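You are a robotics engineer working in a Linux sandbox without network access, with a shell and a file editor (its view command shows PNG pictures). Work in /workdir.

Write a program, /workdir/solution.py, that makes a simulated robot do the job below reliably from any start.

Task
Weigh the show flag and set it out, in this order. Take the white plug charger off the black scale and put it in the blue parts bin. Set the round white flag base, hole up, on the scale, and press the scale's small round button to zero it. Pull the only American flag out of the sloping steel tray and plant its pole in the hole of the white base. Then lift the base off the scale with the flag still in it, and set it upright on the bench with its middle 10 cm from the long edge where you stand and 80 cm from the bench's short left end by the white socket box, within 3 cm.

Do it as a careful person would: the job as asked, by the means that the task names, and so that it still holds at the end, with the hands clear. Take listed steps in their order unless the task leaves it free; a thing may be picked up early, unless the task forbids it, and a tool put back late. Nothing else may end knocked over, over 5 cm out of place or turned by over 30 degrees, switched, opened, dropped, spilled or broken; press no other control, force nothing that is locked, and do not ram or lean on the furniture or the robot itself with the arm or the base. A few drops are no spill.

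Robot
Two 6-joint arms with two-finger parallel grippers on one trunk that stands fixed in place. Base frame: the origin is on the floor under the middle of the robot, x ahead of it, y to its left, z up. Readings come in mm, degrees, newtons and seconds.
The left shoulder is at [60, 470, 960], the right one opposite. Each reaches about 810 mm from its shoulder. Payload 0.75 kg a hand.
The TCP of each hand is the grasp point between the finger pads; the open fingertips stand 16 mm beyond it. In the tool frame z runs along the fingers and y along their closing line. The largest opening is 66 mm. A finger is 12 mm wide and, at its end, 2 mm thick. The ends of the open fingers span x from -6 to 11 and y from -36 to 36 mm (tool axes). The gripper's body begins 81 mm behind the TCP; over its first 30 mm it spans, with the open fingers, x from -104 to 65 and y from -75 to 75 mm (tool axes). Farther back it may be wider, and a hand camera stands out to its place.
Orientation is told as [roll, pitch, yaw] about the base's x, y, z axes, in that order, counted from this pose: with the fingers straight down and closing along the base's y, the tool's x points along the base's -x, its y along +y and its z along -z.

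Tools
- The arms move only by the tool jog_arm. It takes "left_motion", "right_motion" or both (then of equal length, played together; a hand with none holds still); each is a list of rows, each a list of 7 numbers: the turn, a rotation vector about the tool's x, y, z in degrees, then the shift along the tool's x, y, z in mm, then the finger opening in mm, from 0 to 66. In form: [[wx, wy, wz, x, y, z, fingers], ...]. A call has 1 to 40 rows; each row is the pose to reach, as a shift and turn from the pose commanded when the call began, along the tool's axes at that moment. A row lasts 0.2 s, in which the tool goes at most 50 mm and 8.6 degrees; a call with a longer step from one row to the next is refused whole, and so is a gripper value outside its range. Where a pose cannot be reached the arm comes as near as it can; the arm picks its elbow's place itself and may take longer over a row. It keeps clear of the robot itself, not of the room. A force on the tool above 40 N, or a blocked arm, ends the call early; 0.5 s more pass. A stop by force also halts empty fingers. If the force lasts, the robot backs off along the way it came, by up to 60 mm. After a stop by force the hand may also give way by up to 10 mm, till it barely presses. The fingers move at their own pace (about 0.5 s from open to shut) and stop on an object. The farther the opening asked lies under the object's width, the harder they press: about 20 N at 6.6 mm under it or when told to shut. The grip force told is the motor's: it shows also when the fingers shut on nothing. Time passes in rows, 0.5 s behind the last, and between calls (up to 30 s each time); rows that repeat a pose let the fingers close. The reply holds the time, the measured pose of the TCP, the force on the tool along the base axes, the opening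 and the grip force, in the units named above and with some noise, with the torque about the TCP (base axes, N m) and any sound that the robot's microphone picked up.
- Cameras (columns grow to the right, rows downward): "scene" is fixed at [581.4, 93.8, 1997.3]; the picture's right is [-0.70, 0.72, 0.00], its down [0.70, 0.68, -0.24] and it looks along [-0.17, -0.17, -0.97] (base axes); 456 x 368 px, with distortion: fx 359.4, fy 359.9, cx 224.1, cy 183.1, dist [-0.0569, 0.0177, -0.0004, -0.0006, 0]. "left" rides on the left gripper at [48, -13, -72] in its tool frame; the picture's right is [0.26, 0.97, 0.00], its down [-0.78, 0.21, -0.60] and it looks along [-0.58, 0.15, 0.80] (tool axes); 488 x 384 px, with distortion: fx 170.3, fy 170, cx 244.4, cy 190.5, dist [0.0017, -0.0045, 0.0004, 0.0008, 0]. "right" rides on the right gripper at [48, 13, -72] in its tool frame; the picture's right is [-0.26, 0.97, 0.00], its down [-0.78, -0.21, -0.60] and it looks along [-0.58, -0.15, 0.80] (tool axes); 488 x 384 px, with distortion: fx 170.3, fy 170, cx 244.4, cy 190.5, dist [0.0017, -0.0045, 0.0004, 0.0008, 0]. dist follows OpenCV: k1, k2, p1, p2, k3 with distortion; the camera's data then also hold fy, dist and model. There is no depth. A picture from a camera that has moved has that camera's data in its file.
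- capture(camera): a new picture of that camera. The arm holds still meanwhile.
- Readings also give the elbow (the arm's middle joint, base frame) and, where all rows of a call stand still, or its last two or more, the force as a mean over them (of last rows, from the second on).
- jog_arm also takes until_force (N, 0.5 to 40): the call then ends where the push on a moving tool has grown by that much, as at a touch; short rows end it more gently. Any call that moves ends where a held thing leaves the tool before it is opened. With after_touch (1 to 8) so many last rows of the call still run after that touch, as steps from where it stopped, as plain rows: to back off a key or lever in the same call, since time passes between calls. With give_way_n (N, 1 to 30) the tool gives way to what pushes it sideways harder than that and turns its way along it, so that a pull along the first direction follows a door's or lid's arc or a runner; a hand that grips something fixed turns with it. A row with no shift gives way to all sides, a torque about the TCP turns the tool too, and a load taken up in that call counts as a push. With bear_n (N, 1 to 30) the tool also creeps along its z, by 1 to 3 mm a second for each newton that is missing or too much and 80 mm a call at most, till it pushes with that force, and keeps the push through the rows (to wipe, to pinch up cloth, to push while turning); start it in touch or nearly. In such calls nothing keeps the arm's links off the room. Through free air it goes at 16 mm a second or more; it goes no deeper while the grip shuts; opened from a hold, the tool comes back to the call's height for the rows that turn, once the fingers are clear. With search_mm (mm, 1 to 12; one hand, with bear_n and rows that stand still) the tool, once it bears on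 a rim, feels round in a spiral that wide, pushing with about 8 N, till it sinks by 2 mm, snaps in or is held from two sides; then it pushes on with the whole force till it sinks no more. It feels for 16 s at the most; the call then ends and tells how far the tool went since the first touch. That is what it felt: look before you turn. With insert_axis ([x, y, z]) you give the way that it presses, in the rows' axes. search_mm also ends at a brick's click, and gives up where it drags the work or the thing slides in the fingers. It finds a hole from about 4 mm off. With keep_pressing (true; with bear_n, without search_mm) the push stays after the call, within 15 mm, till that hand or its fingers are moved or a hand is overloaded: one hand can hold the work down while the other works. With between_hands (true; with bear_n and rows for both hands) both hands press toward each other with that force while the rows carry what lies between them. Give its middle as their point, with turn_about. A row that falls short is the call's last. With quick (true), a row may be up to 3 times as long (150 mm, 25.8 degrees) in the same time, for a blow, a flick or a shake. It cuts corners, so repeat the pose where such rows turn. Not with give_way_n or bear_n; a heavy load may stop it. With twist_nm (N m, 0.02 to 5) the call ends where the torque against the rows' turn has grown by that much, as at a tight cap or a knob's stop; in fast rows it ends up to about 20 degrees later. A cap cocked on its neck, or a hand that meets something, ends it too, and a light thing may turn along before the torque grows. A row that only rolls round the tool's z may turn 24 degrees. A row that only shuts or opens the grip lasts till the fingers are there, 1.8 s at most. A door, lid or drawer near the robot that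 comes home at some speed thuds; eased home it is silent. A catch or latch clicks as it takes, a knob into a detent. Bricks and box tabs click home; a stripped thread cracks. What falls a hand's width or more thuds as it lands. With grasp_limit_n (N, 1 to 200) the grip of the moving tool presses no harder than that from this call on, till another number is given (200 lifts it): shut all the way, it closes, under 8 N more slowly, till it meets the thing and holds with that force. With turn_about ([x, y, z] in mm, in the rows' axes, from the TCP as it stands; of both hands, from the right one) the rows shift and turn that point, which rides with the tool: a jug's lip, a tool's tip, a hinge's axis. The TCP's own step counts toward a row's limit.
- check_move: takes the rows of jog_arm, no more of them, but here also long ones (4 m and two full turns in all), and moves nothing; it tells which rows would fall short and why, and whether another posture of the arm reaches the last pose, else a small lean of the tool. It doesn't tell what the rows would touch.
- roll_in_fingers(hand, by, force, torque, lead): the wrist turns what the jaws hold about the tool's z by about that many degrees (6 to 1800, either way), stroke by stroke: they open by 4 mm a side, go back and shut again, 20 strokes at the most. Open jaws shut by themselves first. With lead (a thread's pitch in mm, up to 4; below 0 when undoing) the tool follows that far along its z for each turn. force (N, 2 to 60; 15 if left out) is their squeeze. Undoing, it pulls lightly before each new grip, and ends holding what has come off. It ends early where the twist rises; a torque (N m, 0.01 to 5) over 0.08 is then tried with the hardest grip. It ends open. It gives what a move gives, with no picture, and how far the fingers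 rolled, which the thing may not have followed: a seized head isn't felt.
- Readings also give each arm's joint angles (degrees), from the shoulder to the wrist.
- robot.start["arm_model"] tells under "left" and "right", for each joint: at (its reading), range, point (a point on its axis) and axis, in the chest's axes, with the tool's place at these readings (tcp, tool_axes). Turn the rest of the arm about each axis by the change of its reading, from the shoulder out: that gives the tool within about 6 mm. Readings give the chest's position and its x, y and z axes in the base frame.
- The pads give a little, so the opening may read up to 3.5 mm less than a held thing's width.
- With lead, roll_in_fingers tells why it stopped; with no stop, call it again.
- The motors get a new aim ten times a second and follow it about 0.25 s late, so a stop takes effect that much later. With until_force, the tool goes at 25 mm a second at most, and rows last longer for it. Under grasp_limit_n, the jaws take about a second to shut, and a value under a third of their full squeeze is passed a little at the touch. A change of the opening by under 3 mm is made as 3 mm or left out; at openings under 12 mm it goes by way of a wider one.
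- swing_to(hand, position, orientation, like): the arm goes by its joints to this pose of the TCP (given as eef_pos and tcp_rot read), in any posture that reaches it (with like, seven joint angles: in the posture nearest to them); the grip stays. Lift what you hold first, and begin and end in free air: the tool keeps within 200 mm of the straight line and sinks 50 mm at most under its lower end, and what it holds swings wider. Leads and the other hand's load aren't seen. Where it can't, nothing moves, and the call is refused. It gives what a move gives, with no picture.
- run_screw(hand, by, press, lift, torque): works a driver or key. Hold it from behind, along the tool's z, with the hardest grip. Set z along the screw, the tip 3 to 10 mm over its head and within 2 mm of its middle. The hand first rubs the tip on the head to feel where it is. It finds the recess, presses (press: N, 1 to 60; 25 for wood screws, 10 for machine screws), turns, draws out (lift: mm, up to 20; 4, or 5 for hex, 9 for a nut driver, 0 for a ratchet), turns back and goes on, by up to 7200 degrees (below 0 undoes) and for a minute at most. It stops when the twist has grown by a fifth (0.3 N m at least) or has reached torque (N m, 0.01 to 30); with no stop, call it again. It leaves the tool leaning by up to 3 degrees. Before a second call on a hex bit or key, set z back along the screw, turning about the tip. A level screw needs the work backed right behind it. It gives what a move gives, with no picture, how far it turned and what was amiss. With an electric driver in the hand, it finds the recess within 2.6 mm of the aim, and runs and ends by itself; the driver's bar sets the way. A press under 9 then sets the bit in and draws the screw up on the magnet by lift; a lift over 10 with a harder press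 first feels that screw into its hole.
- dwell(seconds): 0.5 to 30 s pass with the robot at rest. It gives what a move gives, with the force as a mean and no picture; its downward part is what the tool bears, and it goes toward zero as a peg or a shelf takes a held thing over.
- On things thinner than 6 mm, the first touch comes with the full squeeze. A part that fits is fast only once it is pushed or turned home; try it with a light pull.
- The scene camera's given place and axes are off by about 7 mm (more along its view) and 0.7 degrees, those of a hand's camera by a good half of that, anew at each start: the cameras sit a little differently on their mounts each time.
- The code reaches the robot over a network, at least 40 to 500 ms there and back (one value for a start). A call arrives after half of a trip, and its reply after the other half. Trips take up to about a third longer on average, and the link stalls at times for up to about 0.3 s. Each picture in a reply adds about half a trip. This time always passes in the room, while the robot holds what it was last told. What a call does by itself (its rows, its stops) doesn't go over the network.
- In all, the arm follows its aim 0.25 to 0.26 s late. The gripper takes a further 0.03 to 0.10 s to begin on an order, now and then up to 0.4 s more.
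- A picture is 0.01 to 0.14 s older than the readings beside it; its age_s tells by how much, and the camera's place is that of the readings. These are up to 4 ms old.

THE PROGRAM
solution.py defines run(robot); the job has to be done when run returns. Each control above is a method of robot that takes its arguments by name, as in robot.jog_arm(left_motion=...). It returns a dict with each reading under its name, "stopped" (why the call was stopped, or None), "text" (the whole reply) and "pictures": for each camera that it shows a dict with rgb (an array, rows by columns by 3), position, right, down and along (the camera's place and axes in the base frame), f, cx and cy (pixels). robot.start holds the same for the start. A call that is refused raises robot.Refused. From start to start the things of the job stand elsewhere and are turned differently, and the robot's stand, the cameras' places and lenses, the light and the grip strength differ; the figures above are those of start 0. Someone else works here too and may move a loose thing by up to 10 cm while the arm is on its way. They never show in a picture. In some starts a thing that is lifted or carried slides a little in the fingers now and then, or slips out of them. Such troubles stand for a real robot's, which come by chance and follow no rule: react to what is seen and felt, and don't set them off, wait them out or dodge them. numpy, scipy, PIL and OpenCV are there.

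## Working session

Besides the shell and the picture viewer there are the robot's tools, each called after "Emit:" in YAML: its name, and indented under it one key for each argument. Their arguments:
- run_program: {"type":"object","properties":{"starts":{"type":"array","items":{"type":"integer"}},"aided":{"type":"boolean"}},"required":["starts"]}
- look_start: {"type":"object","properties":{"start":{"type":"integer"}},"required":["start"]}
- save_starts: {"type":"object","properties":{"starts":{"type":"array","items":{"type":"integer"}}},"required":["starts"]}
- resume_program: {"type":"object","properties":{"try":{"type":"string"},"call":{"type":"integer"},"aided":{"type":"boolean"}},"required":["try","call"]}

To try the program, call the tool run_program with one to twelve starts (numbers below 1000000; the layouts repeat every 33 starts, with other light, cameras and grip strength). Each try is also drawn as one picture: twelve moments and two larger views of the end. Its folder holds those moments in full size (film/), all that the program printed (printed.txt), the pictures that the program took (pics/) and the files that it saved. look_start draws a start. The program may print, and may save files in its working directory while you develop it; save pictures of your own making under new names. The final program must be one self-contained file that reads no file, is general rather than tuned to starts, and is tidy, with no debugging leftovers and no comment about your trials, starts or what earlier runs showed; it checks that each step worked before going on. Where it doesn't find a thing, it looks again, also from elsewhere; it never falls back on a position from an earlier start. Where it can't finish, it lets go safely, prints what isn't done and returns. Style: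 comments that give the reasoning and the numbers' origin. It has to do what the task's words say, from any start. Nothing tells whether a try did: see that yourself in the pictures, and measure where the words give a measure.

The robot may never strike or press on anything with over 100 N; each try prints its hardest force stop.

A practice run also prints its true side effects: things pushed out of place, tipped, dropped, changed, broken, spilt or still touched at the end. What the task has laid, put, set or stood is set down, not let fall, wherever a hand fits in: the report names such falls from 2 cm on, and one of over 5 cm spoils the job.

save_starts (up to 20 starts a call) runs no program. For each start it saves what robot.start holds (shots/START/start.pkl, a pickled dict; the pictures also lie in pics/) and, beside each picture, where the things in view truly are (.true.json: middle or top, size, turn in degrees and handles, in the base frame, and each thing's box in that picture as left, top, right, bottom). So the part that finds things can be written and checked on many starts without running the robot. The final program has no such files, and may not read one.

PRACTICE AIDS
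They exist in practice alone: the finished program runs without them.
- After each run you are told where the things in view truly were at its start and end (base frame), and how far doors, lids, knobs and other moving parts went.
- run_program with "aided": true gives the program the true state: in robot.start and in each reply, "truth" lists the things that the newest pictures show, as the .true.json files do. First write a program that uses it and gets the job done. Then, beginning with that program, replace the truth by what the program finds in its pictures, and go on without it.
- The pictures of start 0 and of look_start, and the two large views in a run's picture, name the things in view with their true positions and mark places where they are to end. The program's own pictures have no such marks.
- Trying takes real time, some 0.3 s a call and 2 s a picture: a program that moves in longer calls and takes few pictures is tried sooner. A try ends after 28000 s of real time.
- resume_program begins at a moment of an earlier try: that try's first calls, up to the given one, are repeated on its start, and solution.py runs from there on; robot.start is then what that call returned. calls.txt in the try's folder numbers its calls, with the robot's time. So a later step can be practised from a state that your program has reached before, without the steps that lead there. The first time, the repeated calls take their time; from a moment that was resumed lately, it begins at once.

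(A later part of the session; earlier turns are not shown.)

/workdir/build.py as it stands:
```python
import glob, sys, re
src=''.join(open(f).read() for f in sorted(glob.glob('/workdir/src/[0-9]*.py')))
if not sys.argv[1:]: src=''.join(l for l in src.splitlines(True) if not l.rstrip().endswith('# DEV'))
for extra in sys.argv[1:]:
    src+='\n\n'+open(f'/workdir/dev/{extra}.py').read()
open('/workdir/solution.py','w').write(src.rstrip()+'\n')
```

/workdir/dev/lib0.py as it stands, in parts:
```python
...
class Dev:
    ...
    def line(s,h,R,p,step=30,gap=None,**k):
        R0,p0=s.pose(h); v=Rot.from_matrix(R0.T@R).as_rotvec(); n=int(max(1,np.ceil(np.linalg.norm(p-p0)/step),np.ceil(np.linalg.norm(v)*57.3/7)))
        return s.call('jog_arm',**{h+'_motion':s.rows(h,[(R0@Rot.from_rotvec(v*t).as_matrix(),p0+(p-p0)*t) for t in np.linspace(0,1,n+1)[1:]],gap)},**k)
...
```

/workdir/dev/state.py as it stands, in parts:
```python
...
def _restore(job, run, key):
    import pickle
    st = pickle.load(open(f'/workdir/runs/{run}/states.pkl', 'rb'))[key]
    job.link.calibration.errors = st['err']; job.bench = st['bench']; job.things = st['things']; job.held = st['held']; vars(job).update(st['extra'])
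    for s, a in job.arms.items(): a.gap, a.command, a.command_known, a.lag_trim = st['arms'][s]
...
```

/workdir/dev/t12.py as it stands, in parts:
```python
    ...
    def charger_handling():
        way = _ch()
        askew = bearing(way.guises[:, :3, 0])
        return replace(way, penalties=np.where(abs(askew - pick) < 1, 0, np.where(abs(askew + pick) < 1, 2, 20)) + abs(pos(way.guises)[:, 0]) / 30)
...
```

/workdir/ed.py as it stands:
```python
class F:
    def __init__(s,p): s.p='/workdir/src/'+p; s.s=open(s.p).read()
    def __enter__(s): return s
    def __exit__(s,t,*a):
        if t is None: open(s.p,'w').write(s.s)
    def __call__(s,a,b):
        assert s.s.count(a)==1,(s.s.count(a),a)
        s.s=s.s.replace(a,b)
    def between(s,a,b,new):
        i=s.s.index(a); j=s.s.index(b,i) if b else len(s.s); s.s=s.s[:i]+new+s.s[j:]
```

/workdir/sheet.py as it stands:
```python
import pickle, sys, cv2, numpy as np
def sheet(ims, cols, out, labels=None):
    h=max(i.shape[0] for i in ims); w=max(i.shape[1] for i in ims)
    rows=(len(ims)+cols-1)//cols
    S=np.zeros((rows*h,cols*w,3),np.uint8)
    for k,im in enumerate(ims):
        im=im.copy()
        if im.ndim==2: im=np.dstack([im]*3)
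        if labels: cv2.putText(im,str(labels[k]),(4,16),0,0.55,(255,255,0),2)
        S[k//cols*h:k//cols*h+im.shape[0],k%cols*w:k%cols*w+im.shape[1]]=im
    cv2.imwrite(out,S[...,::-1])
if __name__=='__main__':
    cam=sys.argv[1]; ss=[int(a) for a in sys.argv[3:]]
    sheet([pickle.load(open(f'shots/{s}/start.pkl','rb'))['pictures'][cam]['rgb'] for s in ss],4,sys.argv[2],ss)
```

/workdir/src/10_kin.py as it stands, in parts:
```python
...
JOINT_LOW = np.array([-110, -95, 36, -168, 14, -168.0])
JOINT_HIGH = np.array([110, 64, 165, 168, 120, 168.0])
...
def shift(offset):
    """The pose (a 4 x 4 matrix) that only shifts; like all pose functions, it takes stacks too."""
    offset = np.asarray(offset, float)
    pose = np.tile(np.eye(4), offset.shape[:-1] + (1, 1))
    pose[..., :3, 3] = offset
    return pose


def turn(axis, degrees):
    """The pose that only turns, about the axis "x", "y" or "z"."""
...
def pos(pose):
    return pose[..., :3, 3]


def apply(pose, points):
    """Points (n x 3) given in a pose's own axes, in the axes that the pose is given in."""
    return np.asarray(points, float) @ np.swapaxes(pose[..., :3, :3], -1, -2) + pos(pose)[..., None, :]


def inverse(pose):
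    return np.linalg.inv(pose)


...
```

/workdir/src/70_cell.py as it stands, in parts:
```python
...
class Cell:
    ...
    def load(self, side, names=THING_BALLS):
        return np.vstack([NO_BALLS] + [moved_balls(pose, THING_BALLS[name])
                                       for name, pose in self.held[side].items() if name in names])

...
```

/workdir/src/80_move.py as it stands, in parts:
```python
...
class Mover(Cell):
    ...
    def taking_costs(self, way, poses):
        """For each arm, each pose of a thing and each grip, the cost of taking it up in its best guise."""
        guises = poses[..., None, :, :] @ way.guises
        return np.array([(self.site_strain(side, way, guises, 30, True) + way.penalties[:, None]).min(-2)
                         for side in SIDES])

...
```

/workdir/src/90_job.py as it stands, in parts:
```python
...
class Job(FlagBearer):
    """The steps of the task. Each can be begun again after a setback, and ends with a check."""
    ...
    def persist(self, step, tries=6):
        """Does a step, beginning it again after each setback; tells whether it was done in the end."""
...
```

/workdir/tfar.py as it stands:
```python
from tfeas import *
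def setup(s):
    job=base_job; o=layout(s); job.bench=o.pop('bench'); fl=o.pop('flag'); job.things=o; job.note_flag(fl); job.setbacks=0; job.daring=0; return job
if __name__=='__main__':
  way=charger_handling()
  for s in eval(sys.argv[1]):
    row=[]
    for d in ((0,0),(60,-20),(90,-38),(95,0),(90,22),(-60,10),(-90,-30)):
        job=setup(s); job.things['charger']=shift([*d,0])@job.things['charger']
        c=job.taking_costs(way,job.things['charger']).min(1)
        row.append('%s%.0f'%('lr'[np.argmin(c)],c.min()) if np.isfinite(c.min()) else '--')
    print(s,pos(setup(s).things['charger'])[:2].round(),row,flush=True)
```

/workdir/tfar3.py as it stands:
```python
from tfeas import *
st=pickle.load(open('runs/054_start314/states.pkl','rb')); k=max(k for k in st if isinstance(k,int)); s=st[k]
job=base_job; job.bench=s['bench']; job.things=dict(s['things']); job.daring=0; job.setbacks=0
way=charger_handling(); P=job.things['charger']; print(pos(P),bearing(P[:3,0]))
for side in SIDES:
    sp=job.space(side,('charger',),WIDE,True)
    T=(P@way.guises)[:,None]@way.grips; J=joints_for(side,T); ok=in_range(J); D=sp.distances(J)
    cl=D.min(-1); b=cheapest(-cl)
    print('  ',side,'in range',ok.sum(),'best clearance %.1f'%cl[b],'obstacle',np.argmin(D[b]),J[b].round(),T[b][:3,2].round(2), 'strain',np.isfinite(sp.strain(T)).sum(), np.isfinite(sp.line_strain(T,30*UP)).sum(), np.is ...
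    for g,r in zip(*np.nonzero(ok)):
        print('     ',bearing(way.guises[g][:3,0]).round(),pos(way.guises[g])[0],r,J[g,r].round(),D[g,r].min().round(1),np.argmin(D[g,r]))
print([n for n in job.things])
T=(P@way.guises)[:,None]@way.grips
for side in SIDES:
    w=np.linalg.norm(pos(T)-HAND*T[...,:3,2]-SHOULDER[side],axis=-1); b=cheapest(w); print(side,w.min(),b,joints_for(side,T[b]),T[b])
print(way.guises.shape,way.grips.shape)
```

```bash
cd /workdir && export OMP_NUM_THREADS=1 && cat > tmv5.py <<'E'
import pickle,glob,os,numpy as np
np.set_printoptions(precision=0,suppress=True)
n=0
for d in sorted(glob.glob('runs/0[3-9]*')):
    f=d+'/log.pkl'
    if not os.path.exists(f): continue
    L=pickle.load(open(f,'rb'))
    if 'truth' not in L[0][2]: continue
    n+=1; last={}; touched=False
    for k,(nm,a,r) in enumerate(L):
        if nm=='jog_arm':
            m=a.get('left_motion') or a.get('right_motion')
            if m[-1][6]<60: touched=True
        if nm!='capture' and k: continue
        for t in r.get('truth',[]):
            if t['name'] in('plug charger','flag desk stand','parts bin','kitchen scale pan'):
                p=np.array(t.get('centre',t.get('top')))
                if t['name'] in last:
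                    k0,p0,y0,tc=last[t['name']]
                    if np.linalg.norm(p-p0)>8 and abs(p[2]-p0[2])<1 and (not touched or t['name']!='plug charger'): print(os.path.basename(d),t['name'],k0,k,p0,p-p0,'%.0f'%np.linalg.norm(p-p0),'yaw %.0f'%(t['yaw']-y0),'touched' if touched else '')
                last[t['name']]=(k,p,t['yaw'],touched)
print(n)
E
python tmv5.py
```

```text
030_start17 flag desk stand 6 6 [ 617. -126.  806.] [203. -74.   0.] 216 yaw 198 
030_start17 flag desk stand 6 8 [ 820. -200.  806.] [-203.   74.    0.] 216 yaw -198 
030_start17 flag desk stand 8 8 [ 617. -126.  806.] [203. -74.   0.] 216 yaw 198 
030_start17 flag desk stand 8 10 [ 820. -200.  806.] [-203.   74.    0.] 216 yaw -198 
030_start17 flag desk stand 10 10 [ 617. -126.  806.] [203. -74.   0.] 216 yaw 198 
030_start17 flag desk stand 10 12 [ 820. -200.  806.] [-203.   74.    0.] 216 yaw -198 
030_start17 flag desk stand 12 12 [ 617. -126.  806.] [203. -74.   0.] 216 yaw 198 
030_start17 flag desk stand 12 14 [ 820. -200.  806.] [-203.   74.    0.] 216 yaw -198 
030_start19 flag desk stand 8 8 [553. -33. 806.] [ 217. -117.    0.] 247 yaw 232 
030_start19 flag desk stand 8 10 [ 770. -150.  806.] [-217.  117.    0.] 247 yaw -232 
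030_start19 flag desk stand 12 12 [553. -33. 806.] [ 217. -117.    0.] 247 yaw 232 
030_start19 flag desk stand 12 14 [ 770. -150.  806.] [-217.  117.    0.] 247 yaw -232 
030_start19 flag desk stand 88 88 [553. -33. 806.] [ 217. -117.    0.] 247 yaw 232 touched
030_start19 flag desk stand 88 89 [ 770. -150.  806.] [-217.  117.    0.] 247 yaw -232 touched
030_start19 flag desk stand 89 89 [553. -33. 806.] [ 217. -117.    0.] 247 yaw 232 touched
030_start21 flag desk stand 12 12 [ 448. -218.  806.] [322. -32.   0.] 324 yaw 107 
030_start21 flag desk stand 12 14 [ 770. -250.  806.] [-322.   32.    0.] 324 yaw -107 
030_start21 flag desk stand 14 14 [ 448. -218.  806.] [322. -32.   0.] 324 yaw 107 
030_start21 flag desk stand 14 17 [ 770. -250.  806.] [-322.   32.    0.] 324 yaw -107 
030_start21 flag desk stand 17 17 [ 448. -218.  806.] [322. -32.   0.] 324 yaw 107 
030_start21 flag desk stand 17 19 [ 770. -250.  806.] [-322.   32.    0.] 324 yaw -107 
030_start21 flag desk stand 71 71 [ 448. -218.  806.] [322. -32.   0.] 324 yaw 107 touched
030_start21 flag desk stand 71 73 [ 770. -250.  806.] [-322.   32.    0.] 324 yaw -107 touched
030_start21 flag desk stand 73 73 [ 448. -218.  806.] [322. -32.   0.] 324 yaw 107 touched
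030_start21 flag desk stand 73 75 [ 770. -250.  806.] [-322.   32.    0.] 324 yaw -107 touched
030_start21 flag desk stand 75 75 [ 448. -218.  806.] [322. -32.   0.] 324 yaw 107 touched
030_start21 flag desk stand 75 77 [ 770. -250.  806.] [-322.   32.    0.] 324 yaw -107 touched
030_start21 flag desk stand 77 77 [ 448. -218.  806.] [322. -32.   0.] 324 yaw 107 touched
030_start21 flag desk stand 77 79 [ 770. -250.  806.] [-322.   32.    0.] 324 yaw -107 touched
030_start21 flag desk stand 79 79 [ 448. -218.  806.] [322. -32.   0.] 324 yaw 107 touched
030_start22 flag desk stand 8 8 [548. -63. 806.] [272. -37.   0.] 275 yaw 191 
030_start22 flag desk stand 8 11 [ 820. -100.  806.] [-272.   37.    0.] 275 yaw -191 
030_start22 flag desk stand 90 90 [548. -63. 806.] [272. -37.   0.] 275 yaw 191 touched
030_start22 flag desk stand 90 91 [ 820. -100.  806.] [-272.   37.    0.] 275 yaw -191 touched
030_start22 flag desk stand 91 91 [548. -63. 806.] [272. -37.   0.] 275 yaw 191 touched
030_start22 flag desk stand 222 222 [490.  -4. 806.] [330. -96.   0.] 344 yaw 176 touched
030_start24 flag desk stand 12 12 [ 637. -223.  806.] [133. -27.   0.] 136 yaw 71 
030_start24 flag desk stand 12 14 [ 770. -250.  806.] [-133.   27.    0.] 136 yaw -71 
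030_start24 flag desk stand 14 14 [ 637. -223.  806.] [133. -27.   0.] 136 yaw 71 
030_start24 flag desk stand 14 17 [ 770. -250.  806.] [-133.   27.    0.] 136 yaw -71 
030_start24 flag desk stand 17 17 [ 637. -223.  806.] [133. -27.   0.] 136 yaw 71 
030_start24 flag desk stand 17 19 [ 770. -250.  806.] [-133.   27.    0.] 136 yaw -71 
030_start24 flag desk stand 87 87 [ 637. -223.  806.] [133. -27.   0.] 136 yaw 71 touched
030_start24 flag desk stand 87 88 [ 770. -250.  806.] [-133.   27.    0.] 136 yaw -71 touched
030_start24 flag desk stand 88 88 [ 637. -223.  806.] [133. -27.   0.] 136 yaw 71 touched
030_start8 flag desk stand 13 13 [502. -87. 806.] [268. -63.   0.] 275 yaw -14 
030_start8 flag desk stand 13 15 [ 770. -150.  806.] [-268.   63.    0.] 275 yaw 14 
030_start8 flag desk stand 15 15 [502. -87. 806.] [268. -63.   0.] 275 yaw -14 
030_start8 flag desk stand 15 17 [ 770. -150.  806.] [-268.   63.    0.] 275 yaw 14 
030_start8 flag desk stand 91 91 [502. -87. 806.] [268. -63.   0.] 275 yaw -14 touched
030_start8 flag desk stand 91 92 [ 770. -150.  806.] [-268.   63.    0.] 275 yaw 14 touched
030_start8 flag desk stand 92 92 [502. -87. 806.] [268. -63.   0.] 275 yaw -14 touched
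031_start17 flag desk stand 6 6 [ 617. -126.  806.] [203. -74.   0.] 216 yaw 198 
031_start17 flag desk stand 6 8 [ 820. -200.  806.] [-203.   74.    0.] 216 yaw -198 
031_start17 flag desk stand 8 8 [ 617. -126.  806.] [203. -74.   0.] 216 yaw 198 
031_start17 flag desk stand 8 10 [ 820. -200.  806.] [-203.   74.    0.] 216 yaw -198 
031_start17 flag desk stand 10 10 [ 617. -126.  806.] [203. -74.   0.] 216 yaw 198 
031_start17 flag desk stand 10 12 [ 820. -200.  806.] [-203.   74.    0.] 216 yaw -198 
031_start17 flag desk stand 12 12 [ 617. -126.  806.] [203. -74.   0.] 216 yaw 198 
031_start17 flag desk stand 12 14 [ 820. -200.  806.] [-203.   74.    0.] 216 yaw -198 
031_start17 flag desk stand 85 85 [ 617. -126.  806.] [203. -74.   0.] 216 yaw 198 touched
031_start17 flag desk stand 85 86 [ 820. -200.  806.] [-203.   74.    0.] 216 yaw -198 touched
031_start17 flag desk stand 86 86 [ 617. -126.  806.] [203. -74.   0.] 216 yaw 198 touched
031_start21 flag desk stand 12 12 [ 448. -218.  806.] [322. -32.   0.] 324 yaw 107 
031_start21 flag desk stand 12 14 [ 770. -250.  806.] [-322.   32.    0.] 324 yaw -107 
031_start21 flag desk stand 14 14 [ 448. -218.  806.] [322. -32.   0.] 324 yaw 107 
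031_start21 flag desk stand 14 17 [ 770. -250.  806.] [-322.   32.    0.] 324 yaw -107 
031_start21 flag desk stand 17 17 [ 448. -218.  806.] [322. -32.   0.] 324 yaw 107 
031_start21 flag desk stand 17 19 [ 770. -250.  806.] [-322.   32.    0.] 324 yaw -107 
031_start21 flag desk stand 85 85 [ 448. -218.  806.] [322. -32.   0.] 324 yaw 107 touched
031_start21 flag desk stand 85 86 [ 770. -250.  806.] [-322.   32.    0.] 324 yaw -107 touched
031_start21 flag desk stand 86 86 [ 448. -218.  806.] [322. -32.   0.] 324 yaw 107 touched
031_start25 flag desk stand 12 12 [ 602. -235.  806.] [168. -15.   0.] 169 yaw 23 
031_start25 flag desk stand 12 14 [ 770. -250.  806.] [-168.   15.    0.] 169 yaw -23 
031_start25 flag desk stand 16 16 [ 602. -235.  806.] [168. -15.   0.] 169 yaw 23 
031_start25 flag desk stand 16 19 [ 770. -250.  806.] [-168.   15.    0.] 169 yaw -23 
031_start25 flag desk stand 19 19 [ 602. -235.  806.] [168. -15.   0.] 169 yaw 23 
031_start25 flag desk stand 19 21 [ 770. -250.  806.] [-168.   15.    0.] 169 yaw -23 
031_start25 plug charger 64 67 [533.  20. 820.] [ 56. -19.   0.] 59 yaw -7 
031_start25 flag desk stand 67 67 [ 602. -235.  806.] [168. -15.   0.] 169 yaw 23 
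031_start25 flag desk stand 67 68 [ 770. -250.  806.] [-168.   15.    0.] 169 yaw -23 
031_start25 flag desk stand 68 68 [ 602. -235.  806.] [168. -15.   0.] 169 yaw 23 
031_start25 flag desk stand 68 70 [ 770. -250.  806.] [-168.   15.    0.] 169 yaw -23 
031_start25 flag desk stand 70 70 [ 602. -235.  806.] [168. -15.   0.] 169 yaw 23 
031_start25 flag desk stand 70 73 [ 770. -250.  806.] [-168.   15.    0.] 169 yaw -23 
031_start25 flag desk stand 129 129 [ 602. -235.  806.] [168. -15.   0.] 169 yaw 23 touched
031_start25 flag desk stand 129 130 [ 770. -250.  806.] [-168.   15.    0.] 169 yaw -23 touched
031_start25 flag desk stand 130 130 [ 602. -235.  806.] [168. -15.   0.] 169 yaw 23 touched
031_start29 flag desk stand 6 6 [ 507. -175.  806.] [ 313. -125.    0.] 337 yaw 267 
031_start29 flag desk stand 6 9 [ 820. -300.  806.] [-313.  125.    0.] 337 yaw -267 
031_start29 flag desk stand 11 11 [ 507. -175.  806.] [ 313. -125.    0.] 337 yaw 267 
031_start29 flag desk stand 11 13 [ 820. -300.  806.] [-313.  125.    0.] 337 yaw -267 
031_start29 flag desk stand 13 13 [ 507. -175.  806.] [ 313. -125.    0.] 337 yaw 267 
031_start29 flag desk stand 13 15 [ 820. -300.  806.] [-313.  125.    0.] 337 yaw -267 
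031_start29 flag desk stand 65 65 [ 507. -175.  806.] [ 313. -125.    0.] 337 yaw 267 
031_start29 flag desk stand 65 67 [ 820. -300.  806.] [-313.  125.    0.] 337 yaw -267 
031_start29 flag desk stand 72 72 [ 507. -175.  806.] [ 313. -125.    0.] 337 yaw 267 
031_start29 flag desk stand 72 74 [ 820. -300.  806.] [-313.  125.    0.] 337 yaw -267 
031_start29 flag desk stand 146 154 [ 507. -175.  806.] [23. 17.  0.] 29 yaw 27 touched
031_start29 flag desk stand 169 176 [ 530. -158.  806.] [17. 33.  0.] 37 yaw 26 touched
031_start29 flag desk stand 180 180 [ 547. -125.  806.] [ 273. -175.    0.] 324 yaw 214 touched
031_start29 flag desk stand 180 183 [ 820. -300.  806.] [-273.  175.    0.] 324 yaw -214 touched
031_start29 parts bin 184 190 [480. 137. 822.] [-1. 28.  0.] 28 yaw 2 touched
031_start29 kitchen scale pan 184 190 [558. -13. 808.] [ 3. 48.  0.] 48 yaw 2 touched
031_start29 parts bin 200 202 [479. 166. 822.] [-2. 47.  0.] 47 yaw -2 touched
031_start29 kitchen scale pan 200 202 [561.  36. 808.] [-10.  44.   0.] 45 yaw -2 touched
031_start29 flag desk stand 227 227 [ 518. -207.  806.] [302. -93.   0.] 316 yaw 217 touched
031_start29 flag desk stand 227 228 [ 820. -300.  806.] [-302.   93.    0.] 316 yaw -217 touched
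031_start29 flag desk stand 228 228 [ 518. -207.  806.] [302. -93.   0.] 316 yaw 217 touched
031_start29 flag desk stand 228 231 [ 820. -300.  806.] [-302.   93.    0.] 316 yaw -217 touched
031_start29 flag desk stand 231 231 [ 518. -207.  806.] [302. -93.   0.] 316 yaw 217 touched
031_start29 flag desk stand 231 233 [ 820. -300.  806.] [-302.   93.    0.] 316 yaw -217 touched
031_start29 flag desk stand 233 233 [ 518. -207.  806.] [302. -93.   0.] 316 yaw 217 touched
031_start30 flag desk stand 20 20 [ 649. -199.  806.] [ 171. -101.    0.] 199 yaw 251 
031_start30 flag desk stand 20 22 [ 820. -300.  806.] [-171.  101.    0.] 199 yaw -251 
031_start30 flag desk stand 28 28 [ 649. -199.  806.] [ 171. -101.    0.] 199 yaw 251 
031_start30 flag desk stand 28 32 [ 820. -300.  806.] [-171.  101.    0.] 199 yaw -251 
031_start31 flag desk stand 15 15 [ 440. -210.  806.] [330. -40.   0.] 332 yaw 64 
031_start31 flag desk stand 15 18 [ 770. -250.  806.] [-330.   40.    0.] 332 yaw -64 
031_start31 flag desk stand 18 18 [ 440. -210.  806.] [330. -40.   0.] 332 yaw 64 
031_start31 flag desk stand 18 20 [ 770. -250.  806.] [-330.   40.    0.] 332 yaw -64 
031_start31 flag desk stand 92 92 [ 440. -210.  806.] [330. -40.   0.] 332 yaw 64 touched
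031_start31 flag desk stand 92 93 [ 770. -250.  806.] [-330.   40.    0.] 332 yaw -64 touched
031_start31 flag desk stand 93 93 [ 440. -210.  806.] [330. -40.   0.] 332 yaw 64 touched
031_start32 flag desk stand 8 8 [ 478. -119.  806.] [292. -31.   0.] 294 yaw 69 
031_start32 flag desk stand 8 10 [ 770. -150.  806.] [-292.   31.    0.] 294 yaw -69 
031_start32 flag desk stand 10 10 [ 478. -119.  806.] [292. -31.   0.] 294 yaw 69 
031_start32 flag desk stand 10 12 [ 770. -150.  806.] [-292.   31.    0.] 294 yaw -69 
031_start32 flag desk stand 80 83 [ 478. -119.  806.] [-67.  64.   0.] 93 yaw -1 touched
031_start32 flag desk stand 83 83 [411. -55. 806.] [359. -95.   0.] 371 yaw 70 touched
031_start32 flag desk stand 83 84 [ 770. -150.  806.] [-359.   95.    0.] 371 yaw -70 touched
031_start32 flag desk stand 84 84 [411. -55. 806.] [359. -95.   0.] 371 yaw 70 touched
031_start32 flag desk stand 84 86 [ 770. -150.  806.] [-359.   95.    0.] 371 yaw -70 touched
031_start32 flag desk stand 86 86 [411. -55. 806.] [359. -95.   0.] 371 yaw 70 touched
031_start32 flag desk stand 86 89 [ 770. -150.  806.] [-359.   95.    0.] 371 yaw -70 touched
031_start32 flag desk stand 89 89 [411. -55. 806.] [359. -95.   0.] 371 yaw 70 touched
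031_start32 flag desk stand 89 92 [ 770. -150.  806.] [-359.   95.    0.] 371 yaw -70 touched
031_start32 flag desk stand 92 92 [411. -55. 806.] [359. -95.   0.] 371 yaw 70 touched
031_start32 flag desk stand 92 96 [ 770. -150.  806.] [-359.   95.    0.] 371 yaw -70 touched
031_start32 flag desk stand 96 96 [411. -55. 806.] [359. -95.   0.] 371 yaw 70 touched
031_start32 flag desk stand 96 97 [ 770. -150.  806.] [-359.   95.    0.] 371 yaw -70 touched
031_start32 flag desk stand 97 97 [411. -55. 806.] [359. -95.   0.] 371 yaw 70 touched
033_start2 flag desk stand 6 6 [622. -69. 806.] [148. -81.   0.] 169 yaw -36 
033_start2 flag desk stand 6 8 [ 770. -150.  806.] [-148.   81.    0.] 169 yaw 36 
033_start2 flag desk stand 8 8 [622. -69. 806.] [148. -81.   0.] 169 yaw -36 
033_start2 flag desk stand 8 11 [ 770. -150.  806.] [-148.   81.    0.] 169 yaw 36 
033_start2 flag desk stand 11 11 [622. -69. 806.] [148. -81.   0.] 169 yaw -36 
033_start2 flag desk stand 11 14 [ 770. -150.  806.] [-148.   81.    0.] 169 yaw 36 
033_start2 flag desk stand 88 88 [622. -69. 806.] [148. -81.   0.] 169 yaw -36 touched
033_start2 flag desk stand 88 89 [ 770. -150.  806.] [-148.   81.    0.] 169 yaw 36 touched
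033_start2 flag desk stand 89 89 [622. -69. 806.] [148. -81.   0.] 169 yaw -36 touched
033_start2 flag desk stand 200 200 [435. -56. 806.] [335. -94.   0.] 348 yaw -5 touched
033_start29 flag desk stand 6 6 [ 507. -175.  806.] [ 313. -125.    0.] 337 yaw 267 
033_start29 flag desk stand 6 9 [ 820. -300.  806.] [-313.  125.    0.] 337 yaw -267 
033_start29 flag desk stand 11 11 [ 507. -175.  806.] [ 313. -125.    0.] 337 yaw 267 
033_start29 flag desk stand 11 13 [ 820. -300.  806.] [-313.  125.    0.] 337 yaw -267 
033_start29 flag desk stand 13 13 [ 507. -175.  806.] [ 313. -125.    0.] 337 yaw 267 
033_start29 flag desk stand 13 15 [ 820. -300.  806.] [-313.  125.    0.] 337 yaw -267 
033_start29 flag desk stand 85 85 [ 507. -175.  806.] [ 313. -125.    0.] 337 yaw 267 touched
033_start29 flag desk stand 85 86 [ 820. -300.  806.] [-313.  125.    0.] 337 yaw -267 touched
033_start29 flag desk stand 86 86 [ 507. -175.  806.] [ 313. -125.    0.] 337 yaw 267 touched
033_start30 flag desk stand 20 20 [ 649. -199.  806.] [ 171. -101.    0.] 199 yaw 251 
033_start30 flag desk stand 20 22 [ 820. -300.  806.] [-171.  101.    0.] 199 yaw -251 
033_start30 flag desk stand 28 28 [ 649. -199.  806.] [ 171. -101.    0.] 199 yaw 251 
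033_start30 flag desk stand 28 32 [ 820. -300.  806.] [-171.  101.    0.] 199 yaw -251 
033_start30 flag desk stand 85 85 [ 649. -199.  806.] [ 171. -101.    0.] 199 yaw 251 touched
033_start30 flag desk stand 85 86 [ 820. -300.  806.] [-171.  101.    0.] 199 yaw -251 touched
033_start30 flag desk stand 86 86 [ 649. -199.  806.] [ 171. -101.    0.] 199 yaw 251 touched
033_start35 flag desk stand 7 7 [622. -69. 806.] [148. -81.   0.] 169 yaw -36 
033_start35 flag desk stand 7 9 [ 770. -150.  806.] [-148.   81.    0.] 169 yaw 36 
033_start35 flag desk stand 9 9 [622. -69. 806.] [148. -81.   0.] 169 yaw -36 
< truncated lines 172-847 >
...[ 770. -250.  806.] [-198.   32.    0.] 201 yaw -112 touched
052_start171 flag desk stand 95 95 [ 572. -218.  806.] [198. -32.   0.] 201 yaw 112 touched
052_start300 flag desk stand 20 20 [586. -91. 806.] [184. -59.   0.] 193 yaw 83 
052_start300 flag desk stand 20 22 [ 770. -150.  806.] [-184.   59.    0.] 193 yaw -83 
052_start300 flag desk stand 22 22 [586. -91. 806.] [184. -59.   0.] 193 yaw 83 
052_start300 flag desk stand 22 24 [ 770. -150.  806.] [-184.   59.    0.] 193 yaw -83 
052_start300 flag desk stand 93 93 [586. -91. 806.] [184. -59.   0.] 193 yaw 83 touched
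052_start300 flag desk stand 93 94 [ 770. -150.  806.] [-184.   59.    0.] 193 yaw -83 touched
052_start300 flag desk stand 94 94 [586. -91. 806.] [184. -59.   0.] 193 yaw 83 touched
052_start300 flag desk stand 100 111 [ 770. -150.  806.] [-386.  141.    0.] 411 yaw -95 touched
052_start300 flag desk stand 111 111 [384.  -9. 806.] [ 386. -141.    0.] 411 yaw 95 touched
052_start300 flag desk stand 111 112 [ 770. -150.  806.] [-386.  141.    0.] 411 yaw -95 touched
052_start300 flag desk stand 112 112 [384.  -9. 806.] [ 386. -141.    0.] 411 yaw 95 touched
052_start300 flag desk stand 227 227 [437. -58. 806.] [333. -92.   0.] 345 yaw 98 touched
052_start301 flag desk stand 19 19 [ 512. -181.  806.] [308. -19.   0.] 309 yaw -49 
052_start301 flag desk stand 19 21 [ 820. -200.  806.] [-308.   19.    0.] 309 yaw 49 
052_start301 flag desk stand 21 21 [ 512. -181.  806.] [308. -19.   0.] 309 yaw -49 
052_start301 flag desk stand 21 23 [ 820. -200.  806.] [-308.   19.    0.] 309 yaw 49 
052_start301 flag desk stand 23 23 [ 512. -181.  806.] [308. -19.   0.] 309 yaw -49 
052_start301 flag desk stand 23 25 [ 820. -200.  806.] [-308.   19.    0.] 309 yaw 49 
052_start301 flag desk stand 25 25 [ 512. -181.  806.] [308. -19.   0.] 309 yaw -49 
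052_start301 flag desk stand 25 27 [ 820. -200.  806.] [-308.   19.    0.] 309 yaw 49 
052_start301 flag desk stand 90 90 [ 512. -181.  806.] [308. -19.   0.] 309 yaw -49 touched
052_start301 flag desk stand 90 91 [ 820. -200.  806.] [-308.   19.    0.] 309 yaw 49 touched
052_start301 flag desk stand 91 91 [ 512. -181.  806.] [308. -19.   0.] 309 yaw -49 touched
052_start301 flag desk stand 194 194 [ 484. -104.  806.] [336. -96.   0.] 349 yaw -79 touched
052_start302 flag desk stand 19 19 [493. -82. 806.] [277. -68.   0.] 285 yaw 47 
052_start302 flag desk stand 19 22 [ 770. -150.  806.] [-277.   68.    0.] 285 yaw -47 
052_start302 flag desk stand 27 27 [493. -82. 806.] [277. -68.   0.] 285 yaw 47 
052_start302 flag desk stand 27 29 [ 770. -150.  806.] [-277.   68.    0.] 285 yaw -47 
052_start302 plug charger 70 73 [559. 120. 820.] [ 91. -36.   0.] 98 yaw -3 
052_start303 flag desk stand 19 19 [ 572. -218.  806.] [198. -32.   0.] 201 yaw 112 
052_start303 flag desk stand 19 22 [ 770. -250.  806.] [-198.   32.    0.] 201 yaw -112 
052_start303 flag desk stand 22 22 [ 572. -218.  806.] [198. -32.   0.] 201 yaw 112 
052_start303 flag desk stand 22 24 [ 770. -250.  806.] [-198.   32.    0.] 201 yaw -112 
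052_start303 flag desk stand 91 91 [ 572. -218.  806.] [198. -32.   0.] 201 yaw 112 touched
052_start303 flag desk stand 91 92 [ 770. -250.  806.] [-198.   32.    0.] 201 yaw -112 touched
052_start303 flag desk stand 92 92 [ 572. -218.  806.] [198. -32.   0.] 201 yaw 112 touched
052_start303 flag desk stand 98 104 [ 770. -250.  806.] [-199.   71.    0.] 211 yaw -115 touched
052_start303 flag desk stand 104 104 [ 571. -179.  806.] [199. -71.   0.] 211 yaw 115 touched
052_start303 flag desk stand 104 106 [ 770. -250.  806.] [-199.   71.    0.] 211 yaw -115 touched
052_start303 flag desk stand 106 106 [ 571. -179.  806.] [199. -71.   0.] 211 yaw 115 touched
052_start303 flag desk stand 106 108 [ 770. -250.  806.] [-199.   71.    0.] 211 yaw -115 touched
052_start303 flag desk stand 108 108 [ 571. -179.  806.] [199. -71.   0.] 211 yaw 115 touched
052_start303 flag desk stand 108 112 [ 770. -250.  806.] [-199.   71.    0.] 211 yaw -115 touched
052_start303 flag desk stand 112 112 [ 571. -179.  806.] [199. -71.   0.] 211 yaw 115 touched
052_start303 flag desk stand 112 113 [ 770. -250.  806.] [-199.   71.    0.] 211 yaw -115 touched
052_start303 flag desk stand 113 113 [ 571. -179.  806.] [199. -71.   0.] 211 yaw 115 touched
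052_start304 flag desk stand 18 18 [ 415. -110.  806.] [ 355. -140.    0.] 382 yaw 120 
052_start304 flag desk stand 18 20 [ 770. -250.  806.] [-355.  140.    0.] 382 yaw -120 
052_start304 flag desk stand 20 20 [ 415. -110.  806.] [ 355. -140.    0.] 382 yaw 120 
052_start304 flag desk stand 20 23 [ 770. -250.  806.] [-355.  140.    0.] 382 yaw -120 
052_start304 flag desk stand 23 23 [ 415. -110.  806.] [ 355. -140.    0.] 382 yaw 120 
052_start304 flag desk stand 23 25 [ 770. -250.  806.] [-355.  140.    0.] 382 yaw -120 
052_start304 flag desk stand 89 92 [ 415. -110.  806.] [56. 21.  0.] 60 yaw 2 touched
052_start304 flag desk stand 92 92 [471. -89. 806.] [ 299. -161.    0.] 340 yaw 118 touched
052_start304 flag desk stand 92 93 [ 770. -250.  806.] [-299.  161.    0.] 340 yaw -118 touched
052_start304 flag desk stand 93 93 [471. -89. 806.] [ 299. -161.    0.] 340 yaw 118 touched
052_start304 flag desk stand 93 95 [ 770. -250.  806.] [-299.  161.    0.] 340 yaw -118 touched
052_start304 flag desk stand 95 95 [471. -89. 806.] [ 299. -161.    0.] 340 yaw 118 touched
052_start304 flag desk stand 95 98 [ 770. -250.  806.] [-299.  161.    0.] 340 yaw -118 touched
052_start304 flag desk stand 105 105 [471. -89. 806.] [ 299. -161.    0.] 340 yaw 118 touched
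052_start304 flag desk stand 105 106 [ 770. -250.  806.] [-299.  161.    0.] 340 yaw -118 touched
052_start304 flag desk stand 106 106 [471. -89. 806.] [ 299. -161.    0.] 340 yaw 118 touched
052_start305 flag desk stand 15 15 [502. -87. 806.] [268. -63.   0.] 275 yaw -14 
052_start305 flag desk stand 15 17 [ 770. -150.  806.] [-268.   63.    0.] 275 yaw 14 
052_start305 flag desk stand 70 70 [502. -87. 806.] [268. -63.   0.] 275 yaw -14 
052_start305 flag desk stand 70 77 [ 770. -150.  806.] [-268.   63.    0.] 275 yaw 14 touched
052_start305 flag desk stand 90 90 [502. -87. 806.] [268. -63.   0.] 275 yaw -14 touched
052_start305 flag desk stand 90 91 [ 770. -150.  806.] [-268.   63.    0.] 275 yaw 14 touched
052_start305 flag desk stand 91 91 [502. -87. 806.] [268. -63.   0.] 275 yaw -14 touched
052_start306 flag desk stand 11 11 [ 606. -423.  806.] [164. -27.   0.] 166 yaw 158 
052_start306 flag desk stand 11 13 [ 770. -450.  806.] [-164.   27.    0.] 166 yaw -158 
052_start306 flag desk stand 16 16 [ 606. -423.  806.] [164. -27.   0.] 166 yaw 158 
052_start306 flag desk stand 16 18 [ 770. -450.  806.] [-164.   27.    0.] 166 yaw -158 
052_start306 flag desk stand 25 25 [ 606. -423.  806.] [164. -27.   0.] 166 yaw 158 
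052_start306 flag desk stand 25 27 [ 770. -450.  806.] [-164.   27.    0.] 166 yaw -158 
052_start306 flag desk stand 88 88 [ 606. -423.  806.] [164. -27.   0.] 166 yaw 158 touched
052_start306 flag desk stand 88 89 [ 770. -450.  806.] [-164.   27.    0.] 166 yaw -158 touched
052_start306 flag desk stand 89 89 [ 606. -423.  806.] [164. -27.   0.] 166 yaw 158 touched
052_start307 flag desk stand 17 17 [ 605. -131.  806.] [165. -19.   0.] 166 yaw 111 
052_start307 flag desk stand 17 19 [ 770. -150.  806.] [-165.   19.    0.] 166 yaw -111 
052_start307 flag desk stand 19 19 [ 605. -131.  806.] [165. -19.   0.] 166 yaw 111 
052_start307 flag desk stand 19 23 [ 770. -150.  806.] [-165.   19.    0.] 166 yaw -111 
052_start307 flag desk stand 94 94 [ 605. -131.  806.] [165. -19.   0.] 166 yaw 111 touched
052_start307 flag desk stand 94 95 [ 770. -150.  806.] [-165.   19.    0.] 166 yaw -111 touched
052_start307 flag desk stand 95 95 [ 605. -131.  806.] [165. -19.   0.] 166 yaw 111 touched
052_start307 flag desk stand 100 111 [ 770. -150.  806.] [-384.  144.    0.] 410 yaw -110 touched
052_start307 flag desk stand 111 111 [386.  -6. 806.] [ 384. -144.    0.] 410 yaw 110 touched
052_start307 flag desk stand 111 112 [ 770. -150.  806.] [-384.  144.    0.] 410 yaw -110 touched
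052_start307 flag desk stand 112 112 [386.  -6. 806.] [ 384. -144.    0.] 410 yaw 110 touched
052_start307 flag desk stand 118 124 [ 770. -150.  806.] [-356.  165.    0.] 392 yaw -90 touched
052_start307 flag desk stand 126 126 [414.  15. 806.] [ 356. -165.    0.] 392 yaw 90 touched
052_start307 flag desk stand 126 128 [ 770. -150.  806.] [-356.  165.    0.] 392 yaw -90 touched
052_start307 flag desk stand 128 128 [414.  15. 806.] [ 356. -165.    0.] 392 yaw 90 touched
052_start307 flag desk stand 128 131 [ 770. -150.  806.] [-356.  165.    0.] 392 yaw -90 touched
052_start307 flag desk stand 263 263 [435. -57. 806.] [335. -93.   0.] 348 yaw 100 touched
053_start131 flag desk stand 17 17 [ 478. -119.  806.] [292. -31.   0.] 294 yaw 69 
053_start131 flag desk stand 17 19 [ 770. -150.  806.] [-292.   31.    0.] 294 yaw -69 
053_start131 flag desk stand 19 19 [ 478. -119.  806.] [292. -31.   0.] 294 yaw 69 
053_start131 flag desk stand 19 22 [ 770. -150.  806.] [-292.   31.    0.] 294 yaw -69 
053_start131 plug charger 65 68 [480. 155. 820.] [ 91. -13.   0.] 92 yaw -5 
053_start131 flag desk stand 101 101 [ 478. -119.  806.] [292. -31.   0.] 294 yaw 69 touched
053_start131 flag desk stand 101 102 [ 770. -150.  806.] [-292.   31.    0.] 294 yaw -69 touched
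053_start131 flag desk stand 102 102 [ 478. -119.  806.] [292. -31.   0.] 294 yaw 69 touched
053_start131 flag desk stand 221 221 [442. -57. 806.] [328. -93.   0.] 341 yaw 8 touched
053_start25 flag desk stand 18 18 [ 602. -235.  806.] [168. -15.   0.] 169 yaw 23 
053_start25 flag desk stand 18 21 [ 770. -250.  806.] [-168.   15.    0.] 169 yaw -23 
053_start25 flag desk stand 21 21 [ 602. -235.  806.] [168. -15.   0.] 169 yaw 23 
053_start25 flag desk stand 21 23 [ 770. -250.  806.] [-168.   15.    0.] 169 yaw -23 
053_start25 flag desk stand 25 25 [ 602. -235.  806.] [168. -15.   0.] 169 yaw 23 
053_start25 flag desk stand 25 27 [ 770. -250.  806.] [-168.   15.    0.] 169 yaw -23 
053_start25 flag desk stand 94 94 [ 602. -235.  806.] [168. -15.   0.] 169 yaw 23 touched
053_start25 flag desk stand 94 95 [ 770. -250.  806.] [-168.   15.    0.] 169 yaw -23 touched
053_start25 flag desk stand 95 95 [ 602. -235.  806.] [168. -15.   0.] 169 yaw 23 touched
053_start25 flag desk stand 95 104 [ 770. -250.  806.] [-168.   14.    0.] 169 yaw -30 touched
053_start25 flag desk stand 104 104 [ 602. -236.  806.] [168. -14.   0.] 169 yaw 30 touched
053_start25 flag desk stand 104 106 [ 770. -250.  806.] [-168.   14.    0.] 169 yaw -30 touched
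053_start25 flag desk stand 106 106 [ 602. -236.  806.] [168. -14.   0.] 169 yaw 30 touched
053_start25 flag desk stand 106 109 [ 770. -250.  806.] [-168.   14.    0.] 169 yaw -30 touched
053_start25 flag desk stand 109 109 [ 602. -236.  806.] [168. -14.   0.] 169 yaw 30 touched
053_start25 flag desk stand 109 110 [ 770. -250.  806.] [-168.   14.    0.] 169 yaw -30 touched
053_start25 flag desk stand 110 110 [ 602. -236.  806.] [168. -14.   0.] 169 yaw 30 touched
053_start302 flag desk stand 19 19 [493. -82. 806.] [277. -68.   0.] 285 yaw 47 
053_start302 flag desk stand 19 22 [ 770. -150.  806.] [-277.   68.    0.] 285 yaw -47 
053_start302 flag desk stand 27 27 [493. -82. 806.] [277. -68.   0.] 285 yaw 47 
053_start302 flag desk stand 27 29 [ 770. -150.  806.] [-277.   68.    0.] 285 yaw -47 
053_start302 flag desk stand 93 93 [493. -82. 806.] [277. -68.   0.] 285 yaw 47 touched
053_start302 flag desk stand 93 94 [ 770. -150.  806.] [-277.   68.    0.] 285 yaw -47 touched
053_start302 flag desk stand 94 94 [493. -82. 806.] [277. -68.   0.] 285 yaw 47 touched
053_start302 flag desk stand 199 199 [432. -53. 806.] [338. -97.   0.] 352 yaw 11 touched
054_start310 flag desk stand 8 8 [ 570. -356.  806.] [ 150. -144.    0.] 208 yaw 17 
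054_start310 flag desk stand 8 11 [ 720. -500.  806.] [-150.  144.    0.] 208 yaw -17 
054_start310 flag desk stand 11 11 [ 570. -356.  806.] [ 150. -144.    0.] 208 yaw 17 
054_start310 flag desk stand 11 13 [ 720. -500.  806.] [-150.  144.    0.] 208 yaw -17 
054_start310 flag desk stand 13 13 [ 570. -356.  806.] [ 150. -144.    0.] 208 yaw 17 
054_start310 flag desk stand 13 15 [ 720. -500.  806.] [-150.  144.    0.] 208 yaw -17 
054_start310 flag desk stand 15 15 [ 570. -356.  806.] [ 150. -144.    0.] 208 yaw 17 
054_start310 flag desk stand 15 17 [ 720. -500.  806.] [-150.  144.    0.] 208 yaw -17 
054_start311 flag desk stand 9 9 [ 579. -160.  806.] [ 191. -190.    0.] 269 yaw 268 
054_start311 flag desk stand 9 11 [ 770. -350.  806.] [-191.  190.    0.] 269 yaw -268 
054_start311 flag desk stand 20 20 [ 579. -160.  806.] [ 191. -190.    0.] 269 yaw 268 
054_start311 flag desk stand 20 22 [ 770. -350.  806.] [-191.  190.    0.] 269 yaw -268 
054_start311 flag desk stand 22 22 [ 579. -160.  806.] [ 191. -190.    0.] 269 yaw 268 
054_start311 flag desk stand 22 24 [ 770. -350.  806.] [-191.  190.    0.] 269 yaw -268 
054_start311 flag desk stand 24 24 [ 579. -160.  806.] [ 191. -190.    0.] 269 yaw 268 
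054_start311 flag desk stand 24 26 [ 770. -350.  806.] [-191.  190.    0.] 269 yaw -268 
054_start312 flag desk stand 9 9 [ 525. -262.  806.] [295. -38.   0.] 297 yaw 76 
054_start312 flag desk stand 9 11 [ 820. -300.  806.] [-295.   38.    0.] 297 yaw -76 
054_start312 flag desk stand 11 11 [ 525. -262.  806.] [295. -38.   0.] 297 yaw 76 
054_start312 flag desk stand 11 13 [ 820. -300.  806.] [-295.   38.    0.] 297 yaw -76 
054_start312 flag desk stand 19 19 [ 525. -262.  806.] [295. -38.   0.] 297 yaw 76 
054_start312 flag desk stand 19 22 [ 820. -300.  806.] [-295.   38.    0.] 297 yaw -76 
054_start313 flag desk stand 17 17 [ 556. -134.  806.] [214. -16.   0.] 215 yaw 227 
054_start313 flag desk stand 17 19 [ 770. -150.  806.] [-214.   16.    0.] 215 yaw -227 
054_start313 flag desk stand 19 19 [ 556. -134.  806.] [214. -16.   0.] 215 yaw 227 
054_start313 flag desk stand 19 23 [ 770. -150.  806.] [-214.   16.    0.] 215 yaw -227 
054_start314 flag desk stand 23 23 [ 617. -126.  806.] [203. -74.   0.] 216 yaw 198 
054_start314 flag desk stand 23 25 [ 820. -200.  806.] [-203.   74.    0.] 216 yaw -198 
054_start314 plug charger 63 66 [598.  70. 820.] [ 46. -61.   0.] 76 yaw 6 
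054_start315 flag desk stand 9 9 [ 647. -202.  806.] [123. -48.   0.] 132 yaw 207 
054_start315 flag desk stand 9 11 [ 770. -250.  806.] [-123.   48.    0.] 132 yaw -207 
054_start315 flag desk stand 11 11 [ 647. -202.  806.] [123. -48.   0.] 132 yaw 207 
054_start315 flag desk stand 11 14 [ 770. -250.  806.] [-123.   48.    0.] 132 yaw -207 
054_start315 flag desk stand 14 14 [ 647. -202.  806.] [123. -48.   0.] 132 yaw 207 
054_start315 flag desk stand 14 17 [ 770. -250.  806.] [-123.   48.    0.] 132 yaw -207 
054_start315 flag desk stand 17 17 [ 647. -202.  806.] [123. -48.   0.] 132 yaw 207 
054_start315 flag desk stand 17 20 [ 770. -250.  806.] [-123.   48.    0.] 132 yaw -207 
94
```

```bash
cd /workdir && export OMP_NUM_THREADS=1 && cat > tfar4.py <<'E'
from tfar import *
import S
way=charger_handling()
def mv(job,name,rng):
    for _ in range(500):
        a=rng.uniform(0,360); d=rng.uniform(50,100); P=shift([d*np.cos(np.radians(a)),d*np.sin(np.radians(a)),0])@job.things[name]@turn('z',rng.uniform(-8,8))
        q=apply(inverse(job.things['scale']),[pos(P)])[0,:2]
        if (np.abs(q)<[88,62]).all(): return P
lims=[(64,36),(67,36),(68.5,36),(68.5,33)]
cnt=np.zeros(len(lims)); n=0
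for s in eval(sys.argv[1]):
    rng=np.random.default_rng(s); row=np.zeros(len(lims),int)
    for k in range(12):
        job=setup(s); P=job.things['charger']=mv(job,'charger',rng); n+=1
        for i,(h,e) in enumerate(lims):
            JOINT_HIGH[1]=h; JOINT_LOW[2]=e
            if np.isfinite(job.taking_costs(way,P)).any(): break
            row[i]+=1
        else: print('   none at',s,pos(P)[:2].round(),'rel scale',(pos(P)-pos(job.things['scale']))[:2].round())
    cnt+=row
    if row.any(): print(s,row,flush=True)
print(cnt,n)
E
(python tfar4.py 'range(0,33,2)' > /tmp/a.txt & python tfar4.py 'range(1,33,2)' > /tmp/b.txt; wait; cat /tmp/a.txt /tmp/b.txt)
```

```text
   none at 18 [637. -40.] rel scale [ 69. -40.]
18 [1 1 1 1]
[1. 1. 1. 1.] 204
   none at 15 [606.  73.] rel scale [66. 48.]
15 [2 2 1 1]
   none at 17 [677.  18.] rel scale [ 69. -32.]
17 [1 1 1 1]
29 [1 0 0 0]
[4. 3. 2. 2.] 192
```

```bash
cd /workdir && cat dev/t11.py; ls dev; tail -12 runs/054_start314/calls.txt | cut -c1-150; sed -n 60,72p runs/054_start314/calls.txt | cut -c1-120; grep -n "JOINT_HIGH\|JOINT_LOW" src/*.py | cut -c1-170
```

```text
def _run(robot):
    job = Job(robot); _restore(job, '046_start123', 'base_to_scale')
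    for k in range(3):
        job.zero_scale()
e1.py
e2.py
e3.py
e4.py
lib0.py
log.py
state.py
t1.py
t10.py
t11.py
t12.py
t13.py
t14.py
t15.py
t16.py
t17.py
t2.py
t3.py
t4.py
t5.py
t6.py
t7.py
t8.py
t9.py
77 232.1 s jog_arm
78 232.4 s capture
79 247.3 s jog_arm
80 248.2 s jog_arm
81 248.5 s capture
82 262.4 s jog_arm
83 263.3 s jog_arm
84 263.6 s capture
85 277.5 s jog_arm
86 278.5 s jog_arm
87 278.7 s capture
88 298.1 s jog_arm
60 183.3 s jog_arm
61 183.6 s capture
62 187.1 s jog_arm
63 190.8 s capture
64 192.9 s jog_arm
65 199.5 s jog_arm
66 199.7 s capture
67 200.1 s capture
68 204.3 s jog_arm
69 204.5 s capture
70 209.2 s jog_arm
71 212.3 s jog_arm
72 212.6 s capture
src/10_kin.py:44:JOINT_LOW = np.array([-110, -95, 36, -168, 14, -168.0])
src/10_kin.py:45:JOINT_HIGH = np.array([110, 64, 165, 168, 120, 168.0])
src/10_kin.py:169:    return np.all((joints >= JOINT_LOW) & (joints <= JOINT_HIGH), axis=-1)
src/20_world.py:164:        stretch = np.exp((JOINT_LOW[2] - q[2]) / 12)
src/20_world.py:165:        posture = (stretch + 3 * stretch ** 4 + np.exp((JOINT_LOW[4] - q[4]) / 10)
src/20_world.py:247:    corners = find_path(first, last, JOINT_LOW, JOINT_HIGH, JOINT_LEVER, space.clearance, margin)
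src/70_cell.py:87:        start, goal = np.clip(arm.joints, JOINT_LOW, JOINT_HIGH), joints_for(side, pose)
src/70_cell.py:103:        start = tool_at(side, np.clip(arm.joints, JOINT_LOW + 0.3, JOINT_HIGH - 0.3))
```

```bash
cd /workdir && export OMP_NUM_THREADS=1 && cp -r src bak/src_054 && python - <<'E'
from ed import F
with F('10_kin.py') as r:
    r('''# The ranges used for planning keep 6 degrees off the joints' ends, and keep the elbow and the wrist
# bent: stretched out, either one is singular and the arm no longer follows a straight line.
''','''# The ranges used for planning keep 6 degrees off the joints' ends (2 at the shoulder, which limits the
# reach), and keep the elbow and the wrist bent: stretched out, either one is singular and the arm no
# longer follows a straight line.
''')
    r('[110, 64, 165','[110, 68, 165')
with F('20_world.py') as r:
    r('''        posture = (stretch + 3 * stretch ** 4 + np.exp((JOINT_LOW[4] - q[4]) / 10)
                   + (q[3] / 170) ** 4 + (q[5] / 170) ** 4)
''','''        posture = (stretch + 3 * stretch ** 4 + 8 * np.exp((q[1] - JOINT_HIGH[1]) / 1.5)
                   + np.exp((JOINT_LOW[4] - q[4]) / 10) + (q[3] / 170) ** 4 + (q[5] / 170) ** 4)
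''')
E
cat > dev/t18.py <<'E'
def _run(robot):
    job = Job(robot)
    st = _pk.load(open('/workdir/runs/054_start314/states.pkl', 'rb'))
    _restore(job, '054_start314', max(k for k in st if isinstance(k, int) and k <= 75))
    for a in job.arms.values(): a.command_known = False
    for step in (job.charger_to_bin, job.base_to_scale, job.zero_scale, job.plant_flag, job.set_out, job.clear_hands):
        print(step.__name__, job.persist(step))
E
sed -n 72,77p runs/054_start314/calls.txt | cut -c1-100; python tfar3.py 2>&1 | head -12; python build.py state log t18
```

```text
72 212.6 s capture
73 213.8 s jog_arm
74 214.8 s jog_arm
75 215.0 s capture
76 231.2 s jog_arm
77 232.1 s jog_arm
[647.56  -3.64 808.  ] 95.45327544757517
   left in range 4 best clearance 2.3 obstacle 14 [-37.  66.  42. -14.  18.  16.] [ 0.6  -0.55 -0.57] strain 2 2 0
      42.0 0.0 22 [-38.  67.  39. -12.  20.  14.] 2.3 14
      42.0 0.0 23 [ -38.   67.   39.  -12.   20. -166.] -13.4 14
      42.0 6.0 22 [-37.  66.  42. -14.  18.  16.] 2.3 14
      42.0 6.0 23 [ -37.   66.   42.  -14.   18. -164.] -13.4 14
   right in range 2 best clearance -18.7 obstacle 4 [ 34.  67.  39.  39.  26. -48.] [ 0.49  0.66 -0.57] strain 0 0 0
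      -42.0 -6.0 10 [ 34.  67.  39.  39.  26. -48.] -18.7 4
      -42.0 -6.0 11 [ 34.  67.  39.  39.  26. 132.] -18.7 4
['scale', 'charger', 'base', 'bin', 'pole', 'cloth']
left 584.4395089644532 (np.int64(26), np.int64(22)) [-37.4   65.62  41.79 -13.61  18.19  15.91] [[ -0.42   0.68   0.6  644.57]
 [  0.39   0.74  -0.55   4.54]
```

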